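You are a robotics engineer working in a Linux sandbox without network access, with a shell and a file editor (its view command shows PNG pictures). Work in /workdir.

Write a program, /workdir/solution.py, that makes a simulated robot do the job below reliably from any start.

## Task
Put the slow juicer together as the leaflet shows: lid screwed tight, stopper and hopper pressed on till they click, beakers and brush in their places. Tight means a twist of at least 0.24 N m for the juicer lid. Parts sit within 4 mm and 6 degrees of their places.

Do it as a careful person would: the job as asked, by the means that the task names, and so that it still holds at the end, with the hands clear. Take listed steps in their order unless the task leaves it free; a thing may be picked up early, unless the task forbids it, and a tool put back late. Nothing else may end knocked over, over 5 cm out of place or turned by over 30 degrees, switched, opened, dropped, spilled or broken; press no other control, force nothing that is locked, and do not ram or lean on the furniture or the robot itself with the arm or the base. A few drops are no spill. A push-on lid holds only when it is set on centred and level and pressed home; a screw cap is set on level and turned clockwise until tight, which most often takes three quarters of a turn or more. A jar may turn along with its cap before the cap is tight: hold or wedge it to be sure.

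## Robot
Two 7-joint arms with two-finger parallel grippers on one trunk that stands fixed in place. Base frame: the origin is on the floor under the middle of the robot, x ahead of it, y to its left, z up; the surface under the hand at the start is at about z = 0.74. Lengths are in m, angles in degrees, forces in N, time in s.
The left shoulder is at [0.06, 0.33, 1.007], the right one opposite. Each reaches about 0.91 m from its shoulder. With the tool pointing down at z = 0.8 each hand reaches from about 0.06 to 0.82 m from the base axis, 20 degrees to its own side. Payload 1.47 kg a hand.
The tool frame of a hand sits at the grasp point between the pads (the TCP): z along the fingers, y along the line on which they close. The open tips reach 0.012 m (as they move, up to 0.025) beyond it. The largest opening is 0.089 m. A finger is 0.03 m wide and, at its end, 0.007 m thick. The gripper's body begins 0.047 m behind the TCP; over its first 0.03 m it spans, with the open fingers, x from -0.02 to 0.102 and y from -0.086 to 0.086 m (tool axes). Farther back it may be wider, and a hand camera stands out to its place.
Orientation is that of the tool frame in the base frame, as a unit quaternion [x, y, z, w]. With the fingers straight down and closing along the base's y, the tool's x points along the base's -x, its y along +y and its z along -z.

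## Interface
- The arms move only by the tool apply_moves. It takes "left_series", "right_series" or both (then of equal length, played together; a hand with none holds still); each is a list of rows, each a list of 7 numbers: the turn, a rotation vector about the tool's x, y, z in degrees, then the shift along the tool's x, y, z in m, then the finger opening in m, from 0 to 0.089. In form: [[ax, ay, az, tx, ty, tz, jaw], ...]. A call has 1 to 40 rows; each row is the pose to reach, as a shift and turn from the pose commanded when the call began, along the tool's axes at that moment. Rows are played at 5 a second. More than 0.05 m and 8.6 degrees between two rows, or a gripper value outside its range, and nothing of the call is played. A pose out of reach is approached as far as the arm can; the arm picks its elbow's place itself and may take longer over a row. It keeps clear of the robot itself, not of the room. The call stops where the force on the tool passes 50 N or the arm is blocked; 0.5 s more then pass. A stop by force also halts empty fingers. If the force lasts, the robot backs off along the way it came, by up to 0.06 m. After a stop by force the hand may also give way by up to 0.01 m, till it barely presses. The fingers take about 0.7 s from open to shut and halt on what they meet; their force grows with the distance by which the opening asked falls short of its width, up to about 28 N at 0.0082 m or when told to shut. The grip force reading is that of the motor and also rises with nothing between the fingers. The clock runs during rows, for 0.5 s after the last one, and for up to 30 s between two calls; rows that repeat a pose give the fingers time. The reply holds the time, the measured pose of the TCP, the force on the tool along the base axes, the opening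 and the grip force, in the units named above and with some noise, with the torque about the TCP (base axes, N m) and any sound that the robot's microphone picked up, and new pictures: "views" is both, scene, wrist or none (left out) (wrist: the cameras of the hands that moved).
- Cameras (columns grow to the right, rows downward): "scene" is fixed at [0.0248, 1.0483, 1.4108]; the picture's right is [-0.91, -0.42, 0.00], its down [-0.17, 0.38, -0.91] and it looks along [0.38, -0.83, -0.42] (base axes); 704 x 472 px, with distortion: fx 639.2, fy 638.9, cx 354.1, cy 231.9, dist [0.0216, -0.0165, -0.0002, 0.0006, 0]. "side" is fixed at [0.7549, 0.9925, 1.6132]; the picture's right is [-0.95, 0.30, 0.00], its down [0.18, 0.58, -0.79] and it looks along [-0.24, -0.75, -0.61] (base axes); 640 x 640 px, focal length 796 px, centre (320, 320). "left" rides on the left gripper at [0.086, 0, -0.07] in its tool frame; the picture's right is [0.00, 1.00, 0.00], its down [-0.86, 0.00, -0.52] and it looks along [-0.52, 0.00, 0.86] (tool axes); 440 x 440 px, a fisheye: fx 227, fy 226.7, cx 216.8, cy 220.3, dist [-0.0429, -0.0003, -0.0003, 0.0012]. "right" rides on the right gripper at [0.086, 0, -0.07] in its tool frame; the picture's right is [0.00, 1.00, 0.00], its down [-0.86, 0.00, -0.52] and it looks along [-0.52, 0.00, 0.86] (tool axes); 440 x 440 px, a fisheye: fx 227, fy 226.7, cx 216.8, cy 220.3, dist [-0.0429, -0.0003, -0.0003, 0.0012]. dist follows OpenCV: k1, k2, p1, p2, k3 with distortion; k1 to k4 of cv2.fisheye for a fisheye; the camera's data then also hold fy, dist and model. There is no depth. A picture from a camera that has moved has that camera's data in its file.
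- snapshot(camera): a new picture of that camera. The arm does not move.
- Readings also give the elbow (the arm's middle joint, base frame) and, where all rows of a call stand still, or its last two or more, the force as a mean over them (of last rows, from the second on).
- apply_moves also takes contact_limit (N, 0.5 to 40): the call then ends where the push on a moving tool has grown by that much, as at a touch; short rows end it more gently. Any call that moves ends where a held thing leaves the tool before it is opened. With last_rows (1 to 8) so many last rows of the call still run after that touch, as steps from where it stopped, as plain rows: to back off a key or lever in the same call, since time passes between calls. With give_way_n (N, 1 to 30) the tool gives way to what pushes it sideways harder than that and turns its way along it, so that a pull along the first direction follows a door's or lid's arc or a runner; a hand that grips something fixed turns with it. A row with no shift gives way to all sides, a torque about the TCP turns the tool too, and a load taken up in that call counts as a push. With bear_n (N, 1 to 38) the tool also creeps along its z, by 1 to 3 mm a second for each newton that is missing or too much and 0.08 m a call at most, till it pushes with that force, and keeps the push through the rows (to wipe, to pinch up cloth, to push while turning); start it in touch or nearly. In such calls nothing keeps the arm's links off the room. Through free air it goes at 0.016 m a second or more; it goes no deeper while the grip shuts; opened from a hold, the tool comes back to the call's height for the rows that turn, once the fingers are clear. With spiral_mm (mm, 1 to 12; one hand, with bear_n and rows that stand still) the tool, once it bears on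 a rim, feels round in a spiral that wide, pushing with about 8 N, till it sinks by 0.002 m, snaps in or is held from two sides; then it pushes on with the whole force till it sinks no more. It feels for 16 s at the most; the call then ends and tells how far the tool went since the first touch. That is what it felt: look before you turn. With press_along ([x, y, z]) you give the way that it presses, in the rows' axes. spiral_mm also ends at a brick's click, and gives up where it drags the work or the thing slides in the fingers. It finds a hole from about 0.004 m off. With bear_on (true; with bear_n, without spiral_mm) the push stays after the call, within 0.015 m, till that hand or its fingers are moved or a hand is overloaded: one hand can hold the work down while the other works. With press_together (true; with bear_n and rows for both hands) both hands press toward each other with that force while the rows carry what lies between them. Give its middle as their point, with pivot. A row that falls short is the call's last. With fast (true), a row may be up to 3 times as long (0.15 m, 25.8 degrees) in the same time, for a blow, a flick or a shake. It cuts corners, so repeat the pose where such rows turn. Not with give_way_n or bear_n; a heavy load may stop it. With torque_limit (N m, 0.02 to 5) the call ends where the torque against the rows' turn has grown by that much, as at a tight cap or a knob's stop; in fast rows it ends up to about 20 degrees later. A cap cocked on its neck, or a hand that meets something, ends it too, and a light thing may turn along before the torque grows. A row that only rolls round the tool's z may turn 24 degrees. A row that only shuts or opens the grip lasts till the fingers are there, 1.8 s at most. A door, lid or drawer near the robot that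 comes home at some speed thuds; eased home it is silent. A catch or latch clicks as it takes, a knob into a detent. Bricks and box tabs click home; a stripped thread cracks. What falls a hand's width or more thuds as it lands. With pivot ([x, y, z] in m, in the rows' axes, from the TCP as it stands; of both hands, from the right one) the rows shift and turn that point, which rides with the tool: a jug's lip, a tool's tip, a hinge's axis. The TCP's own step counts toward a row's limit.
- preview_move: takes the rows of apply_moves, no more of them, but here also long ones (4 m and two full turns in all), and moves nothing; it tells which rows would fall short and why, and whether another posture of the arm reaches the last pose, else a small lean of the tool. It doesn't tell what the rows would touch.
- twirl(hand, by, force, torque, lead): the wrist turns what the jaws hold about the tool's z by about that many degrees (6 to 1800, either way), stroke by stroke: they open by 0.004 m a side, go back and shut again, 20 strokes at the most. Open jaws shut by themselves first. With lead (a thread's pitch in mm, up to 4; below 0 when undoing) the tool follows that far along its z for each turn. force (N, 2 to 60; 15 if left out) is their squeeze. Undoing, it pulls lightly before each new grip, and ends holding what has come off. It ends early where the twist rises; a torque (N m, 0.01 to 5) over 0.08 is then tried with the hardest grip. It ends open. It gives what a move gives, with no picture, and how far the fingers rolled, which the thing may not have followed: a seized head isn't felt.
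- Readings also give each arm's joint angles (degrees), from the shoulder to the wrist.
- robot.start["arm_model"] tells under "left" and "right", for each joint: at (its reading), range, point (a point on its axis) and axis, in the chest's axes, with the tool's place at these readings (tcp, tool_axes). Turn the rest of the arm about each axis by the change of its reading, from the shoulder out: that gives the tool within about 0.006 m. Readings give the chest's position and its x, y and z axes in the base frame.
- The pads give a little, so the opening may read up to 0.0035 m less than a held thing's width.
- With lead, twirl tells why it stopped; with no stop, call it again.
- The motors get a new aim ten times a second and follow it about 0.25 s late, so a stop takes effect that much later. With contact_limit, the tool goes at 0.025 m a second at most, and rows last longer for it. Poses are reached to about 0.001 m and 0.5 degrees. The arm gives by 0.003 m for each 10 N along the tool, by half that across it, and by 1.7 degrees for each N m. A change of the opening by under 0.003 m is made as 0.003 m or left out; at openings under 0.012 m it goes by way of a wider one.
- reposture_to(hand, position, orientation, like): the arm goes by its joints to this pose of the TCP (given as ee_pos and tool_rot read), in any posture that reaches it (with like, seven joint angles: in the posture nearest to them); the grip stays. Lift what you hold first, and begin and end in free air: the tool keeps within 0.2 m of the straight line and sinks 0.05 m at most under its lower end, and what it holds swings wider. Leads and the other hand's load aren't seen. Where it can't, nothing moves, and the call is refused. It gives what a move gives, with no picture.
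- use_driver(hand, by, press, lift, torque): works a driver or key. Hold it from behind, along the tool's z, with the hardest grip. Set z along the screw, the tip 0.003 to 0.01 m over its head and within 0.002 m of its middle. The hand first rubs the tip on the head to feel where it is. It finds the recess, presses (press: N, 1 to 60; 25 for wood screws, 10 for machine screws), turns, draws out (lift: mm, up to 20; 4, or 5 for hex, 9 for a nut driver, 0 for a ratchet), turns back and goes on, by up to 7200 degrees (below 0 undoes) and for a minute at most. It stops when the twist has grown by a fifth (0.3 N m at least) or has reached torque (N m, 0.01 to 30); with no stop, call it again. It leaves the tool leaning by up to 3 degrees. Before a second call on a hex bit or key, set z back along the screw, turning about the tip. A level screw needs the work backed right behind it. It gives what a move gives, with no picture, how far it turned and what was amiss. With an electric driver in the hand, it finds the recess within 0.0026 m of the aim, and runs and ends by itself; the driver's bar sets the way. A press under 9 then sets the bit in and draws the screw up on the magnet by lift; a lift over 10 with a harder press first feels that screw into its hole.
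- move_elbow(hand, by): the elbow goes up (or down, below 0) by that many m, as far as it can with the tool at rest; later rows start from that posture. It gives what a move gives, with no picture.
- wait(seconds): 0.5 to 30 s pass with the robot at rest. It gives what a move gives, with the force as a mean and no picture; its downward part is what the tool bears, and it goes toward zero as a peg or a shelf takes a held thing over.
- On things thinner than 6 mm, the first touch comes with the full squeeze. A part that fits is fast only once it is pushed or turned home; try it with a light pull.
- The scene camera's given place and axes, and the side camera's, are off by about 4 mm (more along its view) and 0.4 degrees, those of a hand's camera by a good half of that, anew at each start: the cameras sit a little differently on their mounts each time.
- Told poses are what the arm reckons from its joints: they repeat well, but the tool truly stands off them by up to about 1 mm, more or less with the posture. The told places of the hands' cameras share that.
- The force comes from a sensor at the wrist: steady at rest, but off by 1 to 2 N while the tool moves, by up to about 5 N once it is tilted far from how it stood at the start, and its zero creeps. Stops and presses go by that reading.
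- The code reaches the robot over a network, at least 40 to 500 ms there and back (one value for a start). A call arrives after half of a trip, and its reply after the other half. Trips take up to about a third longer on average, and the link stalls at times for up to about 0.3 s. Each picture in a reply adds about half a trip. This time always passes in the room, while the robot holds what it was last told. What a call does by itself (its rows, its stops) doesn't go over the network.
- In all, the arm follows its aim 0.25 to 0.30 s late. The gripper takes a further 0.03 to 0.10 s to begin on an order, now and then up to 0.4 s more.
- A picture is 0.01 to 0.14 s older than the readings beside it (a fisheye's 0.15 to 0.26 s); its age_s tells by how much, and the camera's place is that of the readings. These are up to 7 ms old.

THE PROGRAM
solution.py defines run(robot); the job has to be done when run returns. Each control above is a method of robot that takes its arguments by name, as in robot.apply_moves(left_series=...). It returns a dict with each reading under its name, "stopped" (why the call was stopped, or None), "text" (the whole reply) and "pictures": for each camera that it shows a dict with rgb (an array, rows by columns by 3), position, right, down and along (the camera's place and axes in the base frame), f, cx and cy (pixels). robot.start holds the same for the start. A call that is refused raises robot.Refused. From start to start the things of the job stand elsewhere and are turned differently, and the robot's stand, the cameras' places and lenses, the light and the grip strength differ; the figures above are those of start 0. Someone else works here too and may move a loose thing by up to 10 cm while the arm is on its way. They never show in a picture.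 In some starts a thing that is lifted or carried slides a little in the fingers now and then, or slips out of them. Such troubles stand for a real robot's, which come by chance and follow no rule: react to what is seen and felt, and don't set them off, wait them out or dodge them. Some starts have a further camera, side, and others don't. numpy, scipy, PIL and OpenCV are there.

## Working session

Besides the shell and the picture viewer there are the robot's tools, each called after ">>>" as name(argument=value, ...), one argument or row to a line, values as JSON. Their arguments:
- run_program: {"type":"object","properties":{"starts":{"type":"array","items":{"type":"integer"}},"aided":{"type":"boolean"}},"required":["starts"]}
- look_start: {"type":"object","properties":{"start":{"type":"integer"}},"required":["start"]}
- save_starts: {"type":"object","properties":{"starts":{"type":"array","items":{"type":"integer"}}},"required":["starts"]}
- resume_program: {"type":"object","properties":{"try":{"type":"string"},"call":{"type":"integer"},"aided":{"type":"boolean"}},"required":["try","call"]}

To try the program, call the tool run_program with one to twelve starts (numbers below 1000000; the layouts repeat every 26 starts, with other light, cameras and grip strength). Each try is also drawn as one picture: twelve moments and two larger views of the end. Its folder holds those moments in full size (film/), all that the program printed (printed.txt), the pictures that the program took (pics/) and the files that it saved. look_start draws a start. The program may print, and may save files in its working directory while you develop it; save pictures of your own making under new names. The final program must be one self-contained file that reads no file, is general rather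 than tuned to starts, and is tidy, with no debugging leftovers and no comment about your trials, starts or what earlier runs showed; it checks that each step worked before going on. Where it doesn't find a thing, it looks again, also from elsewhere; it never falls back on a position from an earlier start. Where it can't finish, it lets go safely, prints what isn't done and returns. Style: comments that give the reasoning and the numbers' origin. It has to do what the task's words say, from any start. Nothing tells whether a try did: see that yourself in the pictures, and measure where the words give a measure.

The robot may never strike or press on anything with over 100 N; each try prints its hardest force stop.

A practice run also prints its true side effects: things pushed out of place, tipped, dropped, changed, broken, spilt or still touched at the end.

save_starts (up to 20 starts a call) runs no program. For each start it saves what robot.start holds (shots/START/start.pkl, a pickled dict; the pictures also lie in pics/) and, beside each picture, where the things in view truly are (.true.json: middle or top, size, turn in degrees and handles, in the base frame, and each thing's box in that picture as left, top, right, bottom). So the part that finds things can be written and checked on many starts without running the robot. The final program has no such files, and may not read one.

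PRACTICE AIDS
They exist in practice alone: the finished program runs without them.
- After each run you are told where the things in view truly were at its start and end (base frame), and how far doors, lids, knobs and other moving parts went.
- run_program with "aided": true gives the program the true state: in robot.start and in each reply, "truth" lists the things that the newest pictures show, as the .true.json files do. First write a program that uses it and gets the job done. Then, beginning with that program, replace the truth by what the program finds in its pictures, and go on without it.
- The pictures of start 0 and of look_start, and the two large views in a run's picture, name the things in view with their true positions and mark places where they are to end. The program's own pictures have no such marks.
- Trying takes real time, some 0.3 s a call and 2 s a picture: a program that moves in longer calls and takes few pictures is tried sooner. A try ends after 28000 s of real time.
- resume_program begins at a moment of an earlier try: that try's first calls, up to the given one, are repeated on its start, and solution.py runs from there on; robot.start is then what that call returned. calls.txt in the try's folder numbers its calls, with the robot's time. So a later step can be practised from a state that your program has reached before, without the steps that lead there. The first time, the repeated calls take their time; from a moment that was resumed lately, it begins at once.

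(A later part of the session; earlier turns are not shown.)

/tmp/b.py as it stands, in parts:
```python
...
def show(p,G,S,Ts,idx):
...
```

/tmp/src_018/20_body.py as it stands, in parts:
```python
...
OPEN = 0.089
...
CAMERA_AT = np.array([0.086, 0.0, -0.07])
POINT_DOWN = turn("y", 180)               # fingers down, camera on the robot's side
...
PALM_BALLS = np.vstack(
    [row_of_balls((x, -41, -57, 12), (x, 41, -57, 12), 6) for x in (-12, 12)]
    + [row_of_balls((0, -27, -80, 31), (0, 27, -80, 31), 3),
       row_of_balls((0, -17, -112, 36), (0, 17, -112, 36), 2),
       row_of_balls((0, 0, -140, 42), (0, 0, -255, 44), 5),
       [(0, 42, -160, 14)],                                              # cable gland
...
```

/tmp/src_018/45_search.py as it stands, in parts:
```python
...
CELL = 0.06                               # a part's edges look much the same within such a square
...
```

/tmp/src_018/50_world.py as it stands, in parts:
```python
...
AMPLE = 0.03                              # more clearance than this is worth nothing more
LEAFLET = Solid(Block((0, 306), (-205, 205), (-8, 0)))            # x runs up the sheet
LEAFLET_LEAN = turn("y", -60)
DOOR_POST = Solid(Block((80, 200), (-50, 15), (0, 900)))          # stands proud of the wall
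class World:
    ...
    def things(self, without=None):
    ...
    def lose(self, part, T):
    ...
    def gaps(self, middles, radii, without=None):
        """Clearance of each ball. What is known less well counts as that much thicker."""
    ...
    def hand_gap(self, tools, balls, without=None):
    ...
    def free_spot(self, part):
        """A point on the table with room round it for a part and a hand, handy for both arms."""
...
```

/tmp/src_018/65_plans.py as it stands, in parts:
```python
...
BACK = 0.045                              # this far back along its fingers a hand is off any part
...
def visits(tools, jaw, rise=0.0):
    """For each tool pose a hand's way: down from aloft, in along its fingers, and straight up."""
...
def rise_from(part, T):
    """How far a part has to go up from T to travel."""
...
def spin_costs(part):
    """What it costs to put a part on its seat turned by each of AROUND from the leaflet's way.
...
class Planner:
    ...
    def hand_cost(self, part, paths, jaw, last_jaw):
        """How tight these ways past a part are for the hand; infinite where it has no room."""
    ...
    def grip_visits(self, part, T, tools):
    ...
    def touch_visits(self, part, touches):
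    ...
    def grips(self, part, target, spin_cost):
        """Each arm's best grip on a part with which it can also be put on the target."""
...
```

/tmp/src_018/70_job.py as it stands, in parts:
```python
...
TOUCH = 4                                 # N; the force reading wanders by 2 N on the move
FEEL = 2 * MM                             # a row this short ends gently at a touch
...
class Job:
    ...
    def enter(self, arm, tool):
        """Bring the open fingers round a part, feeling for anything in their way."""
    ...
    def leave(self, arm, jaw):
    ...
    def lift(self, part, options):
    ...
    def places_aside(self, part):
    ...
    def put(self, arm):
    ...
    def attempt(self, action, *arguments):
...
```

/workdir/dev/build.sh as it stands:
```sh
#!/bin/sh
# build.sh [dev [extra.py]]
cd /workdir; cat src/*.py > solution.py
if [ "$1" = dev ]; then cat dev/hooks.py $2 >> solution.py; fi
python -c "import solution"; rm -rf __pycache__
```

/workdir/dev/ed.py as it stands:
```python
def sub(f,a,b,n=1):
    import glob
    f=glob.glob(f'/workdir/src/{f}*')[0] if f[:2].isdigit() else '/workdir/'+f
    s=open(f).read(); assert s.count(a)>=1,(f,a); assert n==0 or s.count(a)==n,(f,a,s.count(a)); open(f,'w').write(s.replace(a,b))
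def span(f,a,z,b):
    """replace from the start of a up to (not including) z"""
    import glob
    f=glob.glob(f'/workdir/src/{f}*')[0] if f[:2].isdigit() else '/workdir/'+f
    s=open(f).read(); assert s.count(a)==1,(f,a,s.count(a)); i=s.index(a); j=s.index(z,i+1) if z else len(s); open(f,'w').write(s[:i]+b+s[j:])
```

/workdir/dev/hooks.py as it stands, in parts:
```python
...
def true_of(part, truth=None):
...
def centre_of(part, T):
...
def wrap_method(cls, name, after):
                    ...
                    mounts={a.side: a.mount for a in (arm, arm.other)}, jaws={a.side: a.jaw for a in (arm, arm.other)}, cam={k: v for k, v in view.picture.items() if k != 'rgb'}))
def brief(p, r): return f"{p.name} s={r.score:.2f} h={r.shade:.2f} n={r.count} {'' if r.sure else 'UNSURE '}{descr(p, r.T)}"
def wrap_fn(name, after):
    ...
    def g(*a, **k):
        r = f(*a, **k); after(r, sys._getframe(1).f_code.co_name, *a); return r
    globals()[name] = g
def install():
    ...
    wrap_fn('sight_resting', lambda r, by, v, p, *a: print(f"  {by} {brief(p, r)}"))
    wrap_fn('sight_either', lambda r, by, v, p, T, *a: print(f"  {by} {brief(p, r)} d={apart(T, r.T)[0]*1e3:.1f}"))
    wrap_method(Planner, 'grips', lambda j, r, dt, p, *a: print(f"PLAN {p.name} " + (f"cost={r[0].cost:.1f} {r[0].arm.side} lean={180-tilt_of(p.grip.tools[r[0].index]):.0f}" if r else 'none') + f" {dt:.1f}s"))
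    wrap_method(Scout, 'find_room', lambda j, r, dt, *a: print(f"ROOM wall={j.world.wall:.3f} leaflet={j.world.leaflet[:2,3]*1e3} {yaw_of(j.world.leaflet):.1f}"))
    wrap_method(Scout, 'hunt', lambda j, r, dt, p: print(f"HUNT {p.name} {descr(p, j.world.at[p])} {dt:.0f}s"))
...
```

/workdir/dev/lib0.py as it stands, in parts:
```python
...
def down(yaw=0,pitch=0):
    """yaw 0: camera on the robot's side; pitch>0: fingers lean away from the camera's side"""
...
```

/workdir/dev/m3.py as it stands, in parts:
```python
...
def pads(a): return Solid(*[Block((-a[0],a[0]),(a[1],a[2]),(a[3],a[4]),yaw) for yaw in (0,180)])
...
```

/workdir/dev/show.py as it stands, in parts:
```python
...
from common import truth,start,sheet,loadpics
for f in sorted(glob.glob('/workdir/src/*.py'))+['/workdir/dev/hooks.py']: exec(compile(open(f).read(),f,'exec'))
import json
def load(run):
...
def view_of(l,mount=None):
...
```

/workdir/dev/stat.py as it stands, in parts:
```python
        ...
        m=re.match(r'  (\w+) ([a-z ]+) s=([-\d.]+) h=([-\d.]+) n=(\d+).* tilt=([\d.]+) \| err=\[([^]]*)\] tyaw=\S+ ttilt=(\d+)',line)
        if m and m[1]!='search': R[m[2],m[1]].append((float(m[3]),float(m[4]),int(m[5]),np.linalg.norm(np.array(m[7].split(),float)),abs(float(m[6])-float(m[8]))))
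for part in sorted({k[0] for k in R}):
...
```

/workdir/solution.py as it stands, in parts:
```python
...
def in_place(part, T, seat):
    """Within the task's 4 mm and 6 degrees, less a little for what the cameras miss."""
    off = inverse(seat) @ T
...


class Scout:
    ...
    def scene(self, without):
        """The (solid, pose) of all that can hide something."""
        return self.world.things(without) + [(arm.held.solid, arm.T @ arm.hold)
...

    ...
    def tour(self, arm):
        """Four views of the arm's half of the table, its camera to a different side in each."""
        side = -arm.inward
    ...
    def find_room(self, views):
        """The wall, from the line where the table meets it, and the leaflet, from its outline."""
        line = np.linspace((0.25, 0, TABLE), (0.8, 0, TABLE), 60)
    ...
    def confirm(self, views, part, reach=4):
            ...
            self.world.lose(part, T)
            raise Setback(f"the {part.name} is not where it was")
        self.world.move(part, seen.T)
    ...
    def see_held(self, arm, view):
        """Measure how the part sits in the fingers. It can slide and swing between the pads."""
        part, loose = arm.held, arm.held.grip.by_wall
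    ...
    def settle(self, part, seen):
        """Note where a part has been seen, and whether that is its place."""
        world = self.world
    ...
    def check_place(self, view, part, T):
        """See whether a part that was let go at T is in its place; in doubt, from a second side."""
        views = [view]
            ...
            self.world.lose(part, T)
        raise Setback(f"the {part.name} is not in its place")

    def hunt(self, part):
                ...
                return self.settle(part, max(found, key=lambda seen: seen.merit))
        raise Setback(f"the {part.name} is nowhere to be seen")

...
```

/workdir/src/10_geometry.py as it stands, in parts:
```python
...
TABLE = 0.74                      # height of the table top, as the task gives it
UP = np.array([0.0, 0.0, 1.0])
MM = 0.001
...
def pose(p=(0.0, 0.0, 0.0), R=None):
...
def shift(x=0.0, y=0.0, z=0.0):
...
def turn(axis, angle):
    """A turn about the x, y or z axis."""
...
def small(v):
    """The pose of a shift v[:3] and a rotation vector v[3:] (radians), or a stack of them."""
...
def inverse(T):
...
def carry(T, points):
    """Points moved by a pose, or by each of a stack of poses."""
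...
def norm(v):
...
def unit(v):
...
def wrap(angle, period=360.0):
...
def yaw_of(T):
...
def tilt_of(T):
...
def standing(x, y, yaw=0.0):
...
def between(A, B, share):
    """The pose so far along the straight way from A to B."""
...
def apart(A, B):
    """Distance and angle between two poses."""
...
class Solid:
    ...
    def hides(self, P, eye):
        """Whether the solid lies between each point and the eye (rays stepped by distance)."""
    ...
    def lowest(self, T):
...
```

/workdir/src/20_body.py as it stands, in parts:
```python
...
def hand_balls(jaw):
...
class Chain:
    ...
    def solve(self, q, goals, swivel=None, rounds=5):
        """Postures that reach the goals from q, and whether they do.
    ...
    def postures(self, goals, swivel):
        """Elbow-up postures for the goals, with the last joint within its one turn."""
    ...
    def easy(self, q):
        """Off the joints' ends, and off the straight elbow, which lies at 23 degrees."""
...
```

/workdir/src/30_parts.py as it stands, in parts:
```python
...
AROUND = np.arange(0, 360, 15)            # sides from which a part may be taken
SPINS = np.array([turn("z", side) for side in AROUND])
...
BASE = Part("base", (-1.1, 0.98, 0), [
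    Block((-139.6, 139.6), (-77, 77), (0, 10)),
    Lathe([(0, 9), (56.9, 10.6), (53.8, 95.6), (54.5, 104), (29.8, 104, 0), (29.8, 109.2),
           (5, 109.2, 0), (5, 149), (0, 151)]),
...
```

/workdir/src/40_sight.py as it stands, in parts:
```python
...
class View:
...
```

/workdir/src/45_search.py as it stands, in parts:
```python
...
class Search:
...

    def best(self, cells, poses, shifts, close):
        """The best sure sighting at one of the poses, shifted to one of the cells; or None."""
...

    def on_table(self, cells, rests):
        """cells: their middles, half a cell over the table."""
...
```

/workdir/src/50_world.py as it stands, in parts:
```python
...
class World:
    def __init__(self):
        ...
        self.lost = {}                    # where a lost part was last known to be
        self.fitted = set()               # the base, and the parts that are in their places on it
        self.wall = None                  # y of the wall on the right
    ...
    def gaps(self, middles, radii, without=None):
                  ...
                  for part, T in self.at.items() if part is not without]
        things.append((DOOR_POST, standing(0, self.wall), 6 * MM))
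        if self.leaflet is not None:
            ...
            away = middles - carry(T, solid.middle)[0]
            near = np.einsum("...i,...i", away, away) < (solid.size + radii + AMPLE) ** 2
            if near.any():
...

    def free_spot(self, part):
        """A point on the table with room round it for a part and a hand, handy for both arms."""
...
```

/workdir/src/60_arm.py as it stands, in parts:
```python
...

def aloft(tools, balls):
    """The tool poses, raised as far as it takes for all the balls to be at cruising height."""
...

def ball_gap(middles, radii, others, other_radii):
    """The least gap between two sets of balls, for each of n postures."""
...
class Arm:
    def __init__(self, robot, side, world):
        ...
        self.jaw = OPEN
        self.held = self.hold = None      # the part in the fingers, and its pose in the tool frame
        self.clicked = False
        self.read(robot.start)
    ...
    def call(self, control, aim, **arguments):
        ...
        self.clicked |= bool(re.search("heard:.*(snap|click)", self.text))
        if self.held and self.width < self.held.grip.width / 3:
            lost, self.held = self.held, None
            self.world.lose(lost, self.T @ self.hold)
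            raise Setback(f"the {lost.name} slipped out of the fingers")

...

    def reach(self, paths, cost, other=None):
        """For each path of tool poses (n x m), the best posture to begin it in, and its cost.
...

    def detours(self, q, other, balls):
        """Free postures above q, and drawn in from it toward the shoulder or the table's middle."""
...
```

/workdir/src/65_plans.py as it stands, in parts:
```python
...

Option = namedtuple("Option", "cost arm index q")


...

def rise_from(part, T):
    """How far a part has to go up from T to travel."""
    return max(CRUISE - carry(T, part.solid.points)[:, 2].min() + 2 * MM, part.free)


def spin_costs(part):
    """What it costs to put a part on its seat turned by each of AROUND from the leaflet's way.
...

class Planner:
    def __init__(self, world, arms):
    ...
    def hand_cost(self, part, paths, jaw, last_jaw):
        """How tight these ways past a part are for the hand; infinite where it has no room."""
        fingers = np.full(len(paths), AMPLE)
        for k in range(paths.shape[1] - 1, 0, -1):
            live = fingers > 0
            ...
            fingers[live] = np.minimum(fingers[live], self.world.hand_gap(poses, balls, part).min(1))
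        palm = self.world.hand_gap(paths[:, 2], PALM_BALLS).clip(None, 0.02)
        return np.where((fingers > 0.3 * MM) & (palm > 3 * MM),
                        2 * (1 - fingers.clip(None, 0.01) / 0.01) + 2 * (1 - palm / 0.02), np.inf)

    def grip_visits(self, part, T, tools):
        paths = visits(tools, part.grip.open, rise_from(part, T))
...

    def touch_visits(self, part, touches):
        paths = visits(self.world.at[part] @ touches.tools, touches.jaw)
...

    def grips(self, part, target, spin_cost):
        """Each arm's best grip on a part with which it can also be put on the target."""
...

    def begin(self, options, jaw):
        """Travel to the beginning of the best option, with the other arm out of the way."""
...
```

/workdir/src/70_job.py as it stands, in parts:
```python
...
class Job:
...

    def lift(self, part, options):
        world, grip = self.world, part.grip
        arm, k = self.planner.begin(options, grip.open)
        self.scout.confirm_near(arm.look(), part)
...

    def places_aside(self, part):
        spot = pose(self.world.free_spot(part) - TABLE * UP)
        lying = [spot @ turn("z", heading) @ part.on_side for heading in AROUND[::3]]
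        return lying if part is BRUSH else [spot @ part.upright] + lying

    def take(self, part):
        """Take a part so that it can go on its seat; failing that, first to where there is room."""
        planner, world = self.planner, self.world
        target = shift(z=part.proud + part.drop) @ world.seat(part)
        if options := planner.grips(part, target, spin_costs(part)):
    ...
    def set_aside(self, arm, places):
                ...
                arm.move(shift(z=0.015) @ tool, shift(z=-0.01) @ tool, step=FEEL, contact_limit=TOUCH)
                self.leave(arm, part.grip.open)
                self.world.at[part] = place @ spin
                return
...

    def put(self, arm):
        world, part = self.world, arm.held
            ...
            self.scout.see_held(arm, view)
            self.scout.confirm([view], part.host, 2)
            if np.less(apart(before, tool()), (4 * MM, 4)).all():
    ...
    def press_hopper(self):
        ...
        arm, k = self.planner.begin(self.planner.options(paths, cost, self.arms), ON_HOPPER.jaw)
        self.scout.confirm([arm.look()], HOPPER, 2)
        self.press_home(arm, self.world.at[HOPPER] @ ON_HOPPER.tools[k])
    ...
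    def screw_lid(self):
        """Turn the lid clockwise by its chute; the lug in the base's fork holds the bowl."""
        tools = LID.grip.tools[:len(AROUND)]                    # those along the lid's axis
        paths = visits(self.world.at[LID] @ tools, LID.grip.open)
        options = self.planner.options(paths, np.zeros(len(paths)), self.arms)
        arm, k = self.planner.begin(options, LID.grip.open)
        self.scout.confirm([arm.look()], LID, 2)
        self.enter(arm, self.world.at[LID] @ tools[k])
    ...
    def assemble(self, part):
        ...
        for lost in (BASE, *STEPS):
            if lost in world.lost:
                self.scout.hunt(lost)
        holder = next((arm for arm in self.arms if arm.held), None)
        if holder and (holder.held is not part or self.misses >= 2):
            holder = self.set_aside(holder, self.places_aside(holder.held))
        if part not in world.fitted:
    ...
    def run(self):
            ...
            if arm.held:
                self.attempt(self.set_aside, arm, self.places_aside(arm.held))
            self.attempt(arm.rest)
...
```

```bash
cd /workdir && python - <<'EOF'
exec(open('/workdir/dev/ed.py').read())
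# ---- world
sub('50','''        self.fitted = set() ''','''        self.missing = set()              # lost parts that have been looked for in vain
        self.fitted = set() ''')
sub('50','''        things.append((DOOR_POST''','''        things += [(part.solid, T, 0.06) for part, T in self.lost.items() if part not in self.missing]
        things.append((DOOR_POST''')
sub('50','(solid.size + radii + AMPLE) ** 2','(solid.size + radii + doubt + AMPLE) ** 2')
span('50','    def free_spot(',None,'''    def places_aside(self, part):
        """Poses on a clear patch of the table before each arm in which a part can be left."""
        taken = np.vstack([carry(T, solid.points) for solid, T in self.things(part)])[:, :2]
        room = KDTree(taken).query(TABLE_SPOTS[:, :2])[0].clip(None, part.solid.size + 0.07)
        spots = [TABLE_SPOTS[np.argmax(room - 2 * norm(TABLE_SPOTS[:, :2] - (0.43, y)) ** 2)]
                 for y in (0.18, -0.18)]
        return [shift(*spot[:2]) @ spin @ rest for rest in part.rests[:2] for spot in spots
                for spin in (SPINS[::4] if is_lying(rest) else SPINS[:1])]
''')
# ---- arm
span('60','def aloft(','def ball_gap(','''def underside(tools, balls):
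    return (carry(tools, balls[:, :3])[..., 2] - balls[:, 3]).min(-1)


def aloft(tools, balls):
    """The tool poses, raised as far as it takes for all the balls to be at cruising height."""
    raised = tools.copy()
    raised[..., 2, 3] += np.maximum(0, CRUISE - underside(tools, balls))
    return raised


''')
sub('60','''        self.held = self.hold = None      # the part in the fingers, and its pose in the tool frame
''','''        self.held = self.grip = None      # the part in the fingers, and how it was taken
        self.hold = None                  # its pose in the tool frame
''')
span('60','''        if self.held and self.width <''','''            raise Setback(f"the {lost.name} slipped''','''        if self.held and (self.width < self.grip.width / 3 or "left the tool" in self.text):
            lost, self.held = self.held, None
            self.world.lose(lost, standing(*middle_of(lost, self.T @ self.hold)[:2]))
''')
span('60','''    def reach(self, paths''','''    def detours(''','''    def follow(self, q, paths, other=None):
        """The cost of following each path of tool poses (n x m) from each posture.

        It grows with tightness and stretch, and is infinite where the arm cannot follow.
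        The other arm is at rest, unless its posture is given.
        """
        other = self.other.body(self.other.resting if other is None else other)
        able, gap, bend = True, AMPLE, np.inf
        for goals in np.swapaxes(paths, 0, 1):
            q, reached = self.chain.solve(q, goals, rounds=7)
            able = able & reached & self.chain.easy(q)
            gap, bend = np.minimum(gap, self.gap(q, other)), np.minimum(bend, q[:, 3])
        stretch = np.maximum(0, 1 - np.degrees(bend) / 60)
        return np.where(able & (gap > 4 * MM), 3 * (1 - gap / AMPLE) + 3 * stretch, np.inf)

    def reach(self, paths, cost, other=None):
        """For each path, the best posture to begin it in, and its cost added to the one given."""
        swivels = self.inward * np.array([10.0, 30.0, 55.0, -15.0])
        costs = np.full((len(paths), len(swivels)), np.inf)
        firsts = np.zeros((*costs.shape, 7))
        path, choice = np.nonzero(np.isfinite(cost)[:, None] & (costs > 0))
        if len(path):
            firsts[path, choice], able = self.chain.postures(paths[path, 0], np.radians(swivels[choice]))
            path, choice = path[able], choice[able]
        if len(path):
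            costs[path, choice] = (cost[path] + 0.15 * choice
                                   + self.follow(firsts[path, choice], paths[path], other))
        return firsts[np.arange(len(paths)), costs.argmin(1)], costs.min(1)

''')
# ---- plans
sub('65','''
Option = namedtuple("Option", "cost arm index q")''','''LOW = 0.035                               # how high a part is carried over the bare table
SET_DOWN = 5 * MM                         # a part put aside may drop so far, to spare the fingertips

Option = namedtuple("Option", "cost arm index q grip", defaults=[None])''')
span('65','def rise_from(','def spin_costs(','''def rise_from(part, T):
    """How far a part has to go straight up from T; on the juicer, first out of what it is in."""
    return LOW + part.free * (part.solid.lowest(T) > TABLE + 8 * MM)


''')
sub('65','''class Planner:''','''def aside_costs(part, place):
    """The same for a place on the table, where no spout or bristle may point down."""
    return np.where(part.solid.lowest(place @ SPINS) > TABLE - 1.5 * MM, 0, np.inf)


class Planner:''')
span('65','''    def grip_visits(''','''    def touch_visits(''','''    def grip_visits(self, part, grip, T, tools):
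        paths = visits(tools, grip.open, rise_from(part, T))
        return paths, self.hand_cost(part, paths, grip.open, grip.width)

''')
sub('65','''        fingers = np.full(len(paths), AMPLE)
''','''        palm = self.world.hand_gap(paths[:, 2], PALM_BALLS).clip(None, 0.02)
        fingers = np.where(palm > 3 * MM, AMPLE, 0)
''')
span('65','''        palm = self.world.hand_gap(paths[:, 2], PALM_BALLS).clip(None, 0.02)
        return''','''    def grip_visits''','''        return np.where(fingers > 0.3 * MM,
                        2 * (1 - fingers.clip(None, 0.01) / 0.01) + 2 * (1 - palm / 0.02), np.inf)

''')
span('65','''    def grips(self''','''    def begin(''','''    def access(self, part, T):
        """For each arm and grip, the postures and costs of its tool poses on a part at T."""
        found = {}
        for order, grip in enumerate(part.grips):
            paths, cost = self.grip_visits(part, grip, T, T @ grip.tools)
            for arm in self.arms:
                found[arm, grip] = self.reach(arm, paths, cost + grip.rank / 2 + 1.5 * order)
        return found

    def link(self, here, there, spin_cost):
        """The best Option with which a part can be taken in one place and let go in another."""
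        found, sides = [], len(AROUND)
        for (arm, grip), (q0, cost0) in here.items():
            # A grip arrives in the same style, from any side at the cost of that spin.
            (q1, cost1), each = there[arm, grip], np.arange(len(q0))[:, None]
            onward = each // sides * sides + (each + np.arange(sides)) % sides
            cost = cost0 + 0.1 * norm(q0 - arm.q) + np.min(
                cost1[onward] + spin_cost + 0.3 * norm(q1[onward] - q0[:, None]), 1)
            found.append(Option(cost.min(), arm, cost.argmin(), q0[cost.argmin()], grip))
        return min(found, key=lambda option: option.cost)

    def first_move(self, part):
        """How to take a part, and where to set it down for a new grip if no one grip will do."""
        world = self.world
        places = [world.at[part], *world.places_aside(part)]

        @cache
        def access(k, rise):
            return self.access(part, shift(z=rise) @ (world.seat(part) if k is None else places[k]))

        @cache
        def move(a, b):
            if b is None:
                return self.link(access(a, 0), access(b, part.proud + part.drop), spin_costs(part))
            return self.link(access(a, 0), access(b, SET_DOWN), aside_costs(part, places[b]))

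        ways = [(0.0, [0])]
        for _ in range(3):
            cost, way = min([(cost + move(way[-1], None).cost, way) for cost, way in ways] + [(np.inf, [])])
            if cost < np.inf:
                return (move(0, way[1]), places[way[1]]) if way[1:] else (move(0, None), None)
            ways = [(cost + move(way[-1], k).cost, way + [k]) for cost, way in ways
                    for k in range(1, len(places)) if move(way[-1], k).cost < np.inf]
        return None, None

    def low_ways(self, start, goal, balls):
        """Ways between two tool poses, each as low as is clear, and their costs.

        A part that slips takes least harm from a short fall on the bare table, far from its edge.
        """
        share = np.linspace(0, 1, 22)
        straight = np.array([between(start, goal, s) for s in share])
        across = np.outer(np.sin(np.pi * share), [*np.cross(UP, (goal - start)[:3, 3]), 0, 0, 0])
        ways = np.array([small(bulge * across) @ straight for bulge in (0, 0.2, -0.2, 0.45, -0.45)])
        gone = np.cumsum(norm(np.diff(ways[..., :2, 3], axis=1, prepend=ways[:, :1, :2, 3])), 1)
        ramps = 2 * np.abs(gone[:, None] - gone[..., None])
        at_start, at_goal = self.world.hand_gap(np.array([start, goal]), balls) - 3 * MM
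        need = np.minimum(at_start + 0.2 * gone, at_goal + 0.2 * (gone[:, -1:] - gone)).clip(None, 0.025)
        depth = ways[..., 2, 3] - underside(ways, balls)
        least = np.full(depth.shape, TABLE + LOW)
        least[:, [0, -1]] = underside(np.array([start, goal]), balls)
        height, tight = np.zeros(depth.shape), np.zeros(depth.shape, bool)
        for _ in range(30):
            before, height = height, np.max(least[:, None] - ramps, 2)
            ways[..., 2, 3], risen = height + depth, height > before
            if not risen.any():
                break
            tight[risen] = self.world.hand_gap(ways[risen], balls) < need[risen]
            least[tight] = height[tight] + 0.012
        risk = 0.05 + height - TABLE + 3 * np.maximum(0, 0.3 - ways[..., 0, 3])
        return ways, np.where(tight.any(1), np.inf, 30 * risk.mean(1) * gone[:, -1])

''')
EOF
cat > src/68_scout.py <<'EOF'


# ---------------------------------------------------------------------------
# Keeping what is known of the room true to the pictures
# ---------------------------------------------------------------------------

CELLS = np.array(list(product(np.arange(0.21, 1.0, CELL), np.arange(-0.63, 0.64, CELL),
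                              [TABLE + CELL / 2])))
# Large and plain parts come first, as those found tell what they hide of the others.
FINDING_ORDER = (BASE, BOWL, WIPER, PULP, STRAINER, LID, HOPPER, AUGER, JUICE, PUSHER, SIEVE,
                 BRUSH, STOPPER)


def in_place(part, T, seat):
    """Within the task's 4 mm and 6 degrees, less a little for what the cameras miss."""
    off = inverse(seat) @ T
    return (norm(middle_of(part, T) - middle_of(part, seat)) < 3.5 * MM and tilt_of(off) < 5.5
            and (part is not BOWL or abs(yaw_of(off)) < 5.5))


class Scout:
    def __init__(self, world, arms, planner):
        self.world, self.arms, self.planner = world, arms, planner

    def scene(self, without):
        """The (solid, pose) of all that can hide something."""
        return self.world.things(without) + [(arm.held.solid, arm.T @ arm.hold)
                                             for arm in self.arms if arm.held not in (None, without)]

    # -- taking pictures

    def look_from(self, tools, cost, arms):
        clear = self.world.hand_gap(tools, hand_balls(OPEN)) > 0.02
        options = self.planner.options(tools[:, None], np.where(clear, cost, np.inf),
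                                       [arm for arm in arms if not arm.held])
        return [self.planner.begin(options, OPEN)[0].look()] if options else []

    def tour(self, arm):
        """Four views of the arm's half of the table, its camera to a different side in each."""
        side, views, heights = -arm.inward, [], np.array([0.29, 0.37])
        for x, y, yaw in ((0.42, 0.16, 90), (0.44, 0.2, 180), (0.62, 0.2, 270), (0.64, 0.2, 45)):
            tools = [shift(x, side * y, TABLE + up) @ turn("z", side * yaw) @ POINT_DOWN for up in heights]
            views += self.look_from(np.array(tools), 30 * heights, [arm])
        return views

    def look_at(self, point, views):
        """The views, and one more of a point from a side that they have not seen it from."""
        tools = np.array([shift(*point[:2], max(point[2], TABLE + 0.05) + up) @ spin
                          @ shift(x=-out) @ POINT_DOWN
                          for spin in SPINS[::2] for up in (0.1, 0.2, 0.3) for out in (0.04, 0.15)])
        eyes = carry(tools, CAMERA_AT)[:, 0]
        cost = 8 * norm(eyes - point)
        for view in views:
            cost += 3 * np.maximum(0, unit(eyes - point) @ unit(view.eye - point)) ** 8
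        for solid, T in self.world.things():
            local = carry(inverse(T), np.vstack([point, eyes]))
            cost += [3 * solid.hides(local[:1], eye)[0] for eye in local[1:]]
        return views + self.look_from(tools, cost, self.arms)

    # -- the first look round

    def find_room(self, views):
        """The wall, from the line where the table meets it, and the leaflet, from its outline."""
        line = np.linspace((0.25, 0, TABLE), (0.8, 0, TABLE), 60)
        ys = np.arange(-0.8, -0.4, 0.002)
        support = sum(view.support(line, np.tile([1.0, 0, 0], (len(line), 1)), small(twist(y=ys / MM)))
                      for view in views)
        self.world.wall = ys[np.flatnonzero(support > 0.6 * support.max())[-1]]
        poses = small(twist(steps(100, 5), steps(250, 5))) @ standing(0.8, 0) @ LEAFLET_LEAN
        T = poses[np.argmax(edge_score(views, LEAFLET, poses[len(poses) // 2], poses))]
        self.world.leaflet = fit(views, LEAFLET, T, [], pose(T[:3, 3]), twist(5, 5, about_z=2))[0]

    def cells(self):
        """Those before the wall and not behind the leaflet."""
        _, y, z = carry(inverse(self.world.leaflet), CELLS).T
        return CELLS[(CELLS[:, 1] > self.world.wall - CELL / 2) & ((z > -CELL / 2) | (abs(y) > 0.17))]

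    def find_parts(self, tours):
        world, views = self.world, sum(tours.values(), [])
        for arm, tour in tours.items():
            arm.mount = np.median([rough_mount(view) for view in tour], 0)
            for view in tour:
                view.remount(arm.mount)
        self.find_room(views)
        fresh = views
        for part in FINDING_ORDER:
            if seen := Search(part, views, fresh, world.things()).on_table(self.cells(), part.rests[:1]):
                fresh = [view.without([(part.solid, seen.T)], world.things()) for view in fresh]
                world.at[part] = seen.T
            else:
                world.lost[part] = standing(0.5, 0)
        for arm, tour in tours.items():
            arm.mount = calibrate(tour, arm.mount, world.things())
        for part, T in world.at.items():
            world.at[part] = sight_resting(views, part, T, self.scene(part), 2).T
        world.fitted = {BASE} & set(world.at)

    def survey(self):
        self.world.wall = self.arms[1].chain.shoulder[1] - 0.16      # until it is seen, keep close in
        self.find_parts({arm: self.tour(arm) for arm in self.arms})

    # -- parts that are where they were

    def measure(self, views, part, reach):
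        """Measure a part anew, to within some mm. One that is not there counts as lost."""
        T = self.world.at[part]
        seen = sight_resting(views, part, T, self.scene(part), reach)
        if seen.sure:
            self.world.move(part, seen.T)
        else:
            self.world.lose(part, T)
        return seen.sure

    def confirm(self, view, part, reach):
        if not self.measure([view], part, reach):
            raise Setback(f"the {part.name} is not where it was")

    def showing(self, views, part, share):
        """The views that show so much of a part from close by."""
        P = carry(self.world.at[part], part.solid.points)
        return [view for view in views
                if norm(P - view.eye).min() < 0.35 and view.shows(P, self.scene(part)).mean() > share]

    def review(self, views, but=None):
        """Measure all that stands on the table and shows well. Tells whether it was all there."""
        loose = [part for part in self.world.at if part is BASE or part not in self.world.fitted]
        return all([self.measure(good, part, 2) for part in loose
                    if part is not but and (good := self.showing(views, part, 0.75))])

    def see_held(self, arm, view):
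        """Measure how the part sits in the fingers. It can slide and swing between the pads."""
        part, loose = arm.held, arm.grip.by_wall
        spins = 1 if loose or part.period or tilt_of(arm.hold) < 170 else 0
        seen = sight_either([view], part, arm.T @ arm.hold, self.scene(part), arm.T @ arm.grip.pivot,
                            twist(0.8, 0.8, 0.5, 1.5 if loose else 0.7, 1, 2 * spins),
                            twist(2.5, 1, 6, 5 if loose else 1.5, 7, (4 if loose else 2) * spins))
        if seen.sure:
            arm.hold = inverse(arm.T) @ seen.T

    # -- parts in their places

    def sight_seated(self, views, part, T):
        spins = 1 if part.period else 0
        return sight_either(views, part, T, self.scene(part), pose(middle_of(part, T)),
                            twist(1.2, 1.2, 0.7, 1, 1, 3 * spins), twist(4, 4, 9, 7, 7, 8 * spins))

    def settle(self, part, T):
        """Note where a part has been seen, and whether that is its place."""
        world = self.world
        world.lost.pop(part, None)
        world.missing.discard(part)
        world.at[part] = T
        if part is BASE:
            world.fitted.add(part)
        elif part.host in world.fitted:
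            seat = shift(z=part.proud / 2) @ world.seat(part)
            if in_place(part, T, seat):
                world.at[part] = shift(*middle_of(part, T)[:2], seat[2, 3]) @ turn("z", yaw_of(T))
                world.fitted.add(part)

    def check_place(self, view, part, T):
        """See whether a part that was let go at T is in its place; in doubt, from a second side."""
        views = [view]
        for again in (False, True):
            if again:
                views = self.look_at(carry(T, part.solid.height * UP)[0], views)
            if (seen := self.sight_seated(views, part, T)).sure:
                self.settle(part, seen.T)
                if part in self.world.fitted:
                    return
        if not seen.sure:
            self.world.lose(part, T)
        raise Setback(f"the {part.name} is not in its place")

    # -- lost parts

    def seek(self, views, part, point, radius):
        """A sighting of a part near a point: in its place, on the table, or anyhow on the rest."""
        world, others = self.world, self.scene(part)
        search = Search(part, views, [view.without(others, others) for view in views], others)
        cells = self.cells()[norm((self.cells() - point)[:, :2]) < radius]
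        seen = None
        if part.host in world.fitted:
            seen = search.likeliest([world.seat(part)], twist(2, 2, 2, 2, 2, 5))
        seen = seen or search.on_table(cells, part.rests)
        if not seen and part is not BASE:
            cells = np.vstack([cells + level * CELL * UP for level in range(6)])
            seen = search.anyhow(cells[world.gaps(cells, part.solid.size + CELL / 2) < 0])
        return seen

    def hunt(self, part):
        """Look for a lost part in ever wider circles. In falling it may have moved others."""
        point, views = middle_of(part, self.world.lost[part]), []
        for radius, looks in ((0.2, 3), (0.35, 2), (2.0, 0)):
            for _ in range(looks):
                views = self.look_at(point, views)
            if not looks:
                views = [view for arm in self.arms for view in self.tour(arm)]
            self.review(views)
            if views and (seen := self.seek(views, part, point, radius)):
                return self.settle(part, seen.T)
        self.world.missing.add(part)
        raise Setback(f"the {part.name} is nowhere to be seen")
EOF
python - <<'EOF'
exec(open('/workdir/dev/ed.py').read())
span('45','''    def best(self, cells''','''    def on_table(''','''    def likeliest(self, poses, close):
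        """The best of the sightings near these poses, or None if none is beyond doubt."""
        merit, seen = max((self.examine(T, close) for T in poses), key=lambda found: found[0],
                          default=(0, None))
        return seen if merit > 1.0 else None

    def best(self, cells, poses, shifts, close):
        """The likeliest sighting at one of the poses, shifted to one of the cells."""
        promise, guesses = self.promise(cells), []
        for k in np.argsort(-promise)[:40]:
            if promise[k] > 0.3 * promise.max():
                near = nearest_views(self.fresh, cells[k], 4, self.others)
                guesses += [self.guess(near, pose(cells[k]) @ T, shifts, shifts is SHIFTS) for T in poses]
        guesses.sort(key=lambda guess: -guess[0])
        guesses = [guess for guess in guesses[:40] if self.fits_in(guess[1])][:8]
        return self.likeliest([T for merit, T in guesses if merit > 0.75 * guesses[0][0]], close)

''')
# ---- job
span('70','''    def lift(self, part, options):''','''    def put(self, arm):''','''    def lift(self, part, option):
        world, grip = self.world, option.grip
        arm, k = self.planner.begin([option], grip.open)
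        view = arm.look()
        self.scout.confirm(view, part, 6)
        if not self.scout.review([view], but=part):
            raise Setback("something has been moved")
        back = world.at[part] @ grip.tools[k] @ shift(z=-BACK)
        if apart(back, arm.aim)[0] > 0.03:
            arm.move(back, contact_limit=TOUCH + 2)
            self.scout.confirm(arm.look(), part, 4)
        self.enter(arm, world.at[part] @ grip.tools[k])
        arm.set_jaw(0)
        if not max(grip.width - 7 * MM, grip.width / 2) < arm.width < grip.width + 7 * MM:
            self.leave(arm, grip.open)
            raise Setback(f"the fingers missed the {part.name}")
        T = world.at.pop(part)
        arm.held, arm.grip, arm.hold, self.misses = part, grip, inverse(arm.T) @ T, 0
        arm.move(shift(z=rise_from(part, T)) @ arm.aim, step=7 * MM)
        return arm

    def take(self, part):
        """Take a part so that it can go on its seat, setting it down for new grips if need be."""
        for _ in range(3):
            option, place = self.planner.first_move(part)
            if option is None:
                break
            arm = self.lift(part, option)
            if place is None:
                return arm
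            self.set_aside(arm, [place])
        self.world.lose(part, self.world.at[part])
        raise Setback(f"no hand can get at the {part.name}")

    def hover(self, arm, target, spin_cost, height):
        """Carry the held part to a height over a target. Gives the spin chosen, or None."""
        planner, tools = self.planner, target @ SPINS @ inverse(arm.hold)
        paths, cost = planner.grip_visits(arm.held, arm.grip, target, shift(z=2 * MM) @ tools)
        paths[:, -1] = shift(z=height) @ tools
        paths, cost = paths[:, ::-1], cost + spin_cost
        if not (options := planner.options(paths, cost, [arm])):
            return None
        arm.other.rest()
        k, way = planner.carriage(arm, paths, cost, [option.index for option in options])
        if way is None:
            _, k = planner.begin(options, 0)
        elif not arm.move(*way):
            arm.move(shift(z=LOW) @ arm.aim)
            raise Setback(f"the {arm.held.name} met something on its way")
        return SPINS[k]

    def set_aside(self, arm, places=()):
        part = arm.held
        for place in (*places, *self.world.places_aside(part)):
            spin = self.hover(arm, shift(z=SET_DOWN) @ place, aside_costs(part, place), LOW - SET_DOWN)
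            if spin is not None:
                self.scout.see_held(arm, arm.look())
                tool = place @ spin @ inverse(arm.hold)
                arm.move(shift(z=0.02) @ tool, shift(z=-0.01) @ tool, step=FEEL, contact_limit=TOUCH)
                self.leave(arm, arm.grip.open)
                self.world.at[part] = place @ spin
                return
        raise Setback(f"no way to set the {part.name} down")

''')
sub('70','self.scout.confirm([view], part.host, 2)','self.scout.confirm(view, part.host, 2)')
sub('70','''        self.leave(arm, part.grip.open)
        self.scout.check_place''','''        self.leave(arm, arm.grip.open)
        self.scout.check_place''')
sub('70','confirm([arm.look()], HOPPER, 2)','confirm(arm.look(), HOPPER, 2)')
sub('70','confirm([arm.look()], LID, 2)','confirm(arm.look(), LID, 2)')
sub('70','''        tools = LID.grip.tools[:len(AROUND)]                    # those along the lid's axis''','''        grip = LID.grips[0]
        tools = grip.tools[grip.rank == 0]                      # those along the lid's axis''')
sub('70','LID.grip.open','grip.open',0)
sub('70','''            if lost in world.lost:
''','''            if lost in world.lost and (lost not in world.missing or lost in (BASE, part)):
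''')
sub('70','self.set_aside(holder, self.places_aside(holder.held))','self.set_aside(holder)')
sub('70','self.attempt(self.set_aside, arm, self.places_aside(arm.held))','self.attempt(self.set_aside, arm)')
sub('65','''    def begin(''','''    def carriage(self, arm, paths, cost, choices):
        """The path to go on with after a carry, and the low way to its beginning, if there is one."""
        found, balls = [], arm.balls()
        turns = np.array([apart(arm.aim, path[0])[1] for path in paths])
        for k in sorted(choices, key=lambda k: cost[k] + turns[k] / 90):
            ways, risk = self.low_ways(arm.aim, paths[k, 0], balls)
            onward = np.hstack([ways, np.tile(paths[k], (len(ways), 1, 1, 1))])
            strain = arm.follow(np.tile(arm.q, (len(ways), 1)), onward)
            j = np.argmin(risk + strain)
            if risk[j] + strain[j] < np.inf:
                found.append((cost[k] + turns[k] / 90 + risk[j] + strain[j], k, [*ways[j], paths[k, 0]]))
                if strain[j] < 1 or len(found) == 4:
                    break
        return min(found)[1:] if found else (None, None)

    def begin(''')
# hooks
span('dev/hooks.py',"    wrap_method(Planner, 'grips'","    wrap_method(Scout, 'find_room'",'''    wrap_method(Planner, 'first_move', lambda j, r, dt, p: print(f"PLAN {p.name} " + (f"cost={r[0].cost:.1f} {r[0].arm.side} grip={p.grips.index(r[0].grip)} pitch={180-tilt_of(r[0].grip.tools[r[0].index]):.0f}" + ('' if r[1] is None else f" RELAY {r[1][:2,3]*1e3} tilt={tilt_of(r[1]):.0f}") if r[0] else 'none') + f" {dt:.1f}s"))
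    wrap_method(Planner, 'carriage', lambda j, r, dt, *a: r[1] is None and print("PLAN carriage none"))
    wrap_method(Search, 'examine', lambda j, r, dt, *a: print(f"  search {brief(j.part, r[1])} merit={r[0]:.2f}"))
''')
sub('dev/hooks.py',' h={r.shade:.2f}','')
sub('dev/hooks.py','lambda r, by, v, p, T, *a: print(f"  {by}','lambda r, by, v, p, T, *a: by != "examine" and print(f"  {by}')
sub('dev/hooks.py',"after(r, sys._getframe(1).f_code.co_name, *a)","after(r, sys._getframe(1 + (sys._getframe(1).f_code.co_name == 'measure')).f_code.co_name, *a)")
sub('dev/stat.py',' h=([-\\d.]+) n=',' (n)=')
sub('dev/stat.py','float(m[4])','0')
EOF
dev/build.sh dev
cat > dev/sv.py <<'EOF'
# sv.py RUN.START ... : the survey, offline
exec(open('/workdir/dev/show.py').read())
class A: held=None
def survey(run):
    L=load(run)[:8]; tr=[t for l in L for t in l['truth']]; w=World(); arms={s:A() for s in ('left','right')}; sc=Scout(w,list(arms.values()),None); t0=time.time(); EX.clear()
    sc.find_parts({a:[view_of(l,np.zeros(6)) for l in L if l['side']==s] for s,a in arms.items()}); out=[]
    for p in FINDING_ORDER:
        t=true_of(p,tr); err=lambda T:norm(centre_of(p,T)-t['centre'])*1e3
        good=max([m for q,m,s in EX if q is p and err(s.T)<8],default=0); bad=max([m for q,m,s in EX if q is p and err(s.T)>=8],default=0)
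        out.append(f"{p.name.split()[0 if 'beaker' in p.name else -1][:4]} {good:.2f}"+(f"({bad:.2f})" if bad else '')+(f" e{err(w.at[p]):.1f}"+(f" y{wrap(yaw_of(w.at[p])-t['yaw'],p.period):.0f}" if p.period and p is not BRUSH else '')+(f" TILT{tilt_of(w.at[p]):.0f}" if abs(tilt_of(w.at[p])-t['tilt'])>1.5 else '') if p in w.at else ' MISSED'))
    print(run,'; '.join(out),*[a.mount[:3]*1e3 for a in arms.values()],f'{time.time()-t0:.0f}s',flush=True)
EX=[]; wrap_method(Search,'examine',lambda j,r,dt,*a:EX.append((j.part,*r)))
for run in sys.argv[1:]: survey(run)
EOF
export OMP_NUM_THREADS=1; (python dev/sv.py 14 18.1 18.2 > /tmp/o1 2>&1 &  python dev/sv.py 18.3 18.4 > /tmp/o2 2>&1; wait); cat /tmp/o1 /tmp/o2
```

```text
14 base 1.67 e0.7 y-0; bowl 1.60 e0.7 y0; fram 1.84 e0.9 y0; pulp 1.88 e1.0; cone 1.71 e0.9; lid 1.66 e0.7; hopp 1.89 e1.3; auge 1.30(0.88) e0.2 y-31; juic 1.83 e0.8; push 1.47 e0.7; siev 1.91 e1.0; brus 1.83(1.48) e0.3; stop 1.56 e1.6 [ 0.5 -1.2  0.2] [-0.9 -1.1  1.6] 24s
18.1 base 1.69 e0.8 y-0; bowl 1.60 e0.8 y-0; fram 1.78 e0.8 y0; pulp 1.63 e0.4; cone 1.65 e0.5; lid 1.38 e0.8; hopp 1.82 e1.4; auge 1.38 e0.7 y-25; juic 1.74 e1.0; push 1.43 e0.7; siev 1.91 e1.4; brus 1.73 e1.5; stop 1.71 e0.8 [-0.8  1.  -3.1] [ 1.6 -0.  -6.7] 23s
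18.2 base 1.67 e0.5 y0; bowl 1.61 e0.8 y0; fram 1.66 e0.9 y0; pulp 1.91 e1.4; cone 1.70 e0.9; lid 1.39 e1.2; hopp 1.77 e0.6; auge 1.39 e0.3 y-19; juic 1.73 e1.4; push 1.38 e0.8; siev 1.89 e0.9; brus 1.49(1.70) e7.6; stop 1.67 e0.6 [-1.5  2.1  8.1] [-2.5  0.2  0.6] 24s
18.3 base 1.69 e0.7 y0; bowl 1.61 e0.5 y0; fram 1.74 e0.8 y-0; pulp 1.94 e0.5; cone 1.73 e0.8; lid 1.44 e0.6; hopp 1.82 e0.2; auge 1.32 e1.0 y-28; juic 1.63 e0.4; push 1.40 e0.3; siev 1.87 e0.5; brus 1.71 e0.5; stop 1.65 e0.9 [ 3.5 -1.3 -4.2] [ 0.8  0.6 -2.9] 25s
18.4 base 1.56 e1.0 y0; bowl 1.59 e2.2 y-0; fram 1.65 e1.4 y0; pulp 1.70 e1.1; cone 1.59 e1.0; lid 1.43 e3.3; hopp 1.71 e1.4; auge 1.30 e0.7 y2; juic 1.65 e1.6; push 1.40 e0.9; siev 1.91 e2.4; brus 1.74(1.56) e1.2; stop 1.52 e2.3 [-1.  -0.6  4.5] [ 1.6 -1.2  4.6] 24s
```

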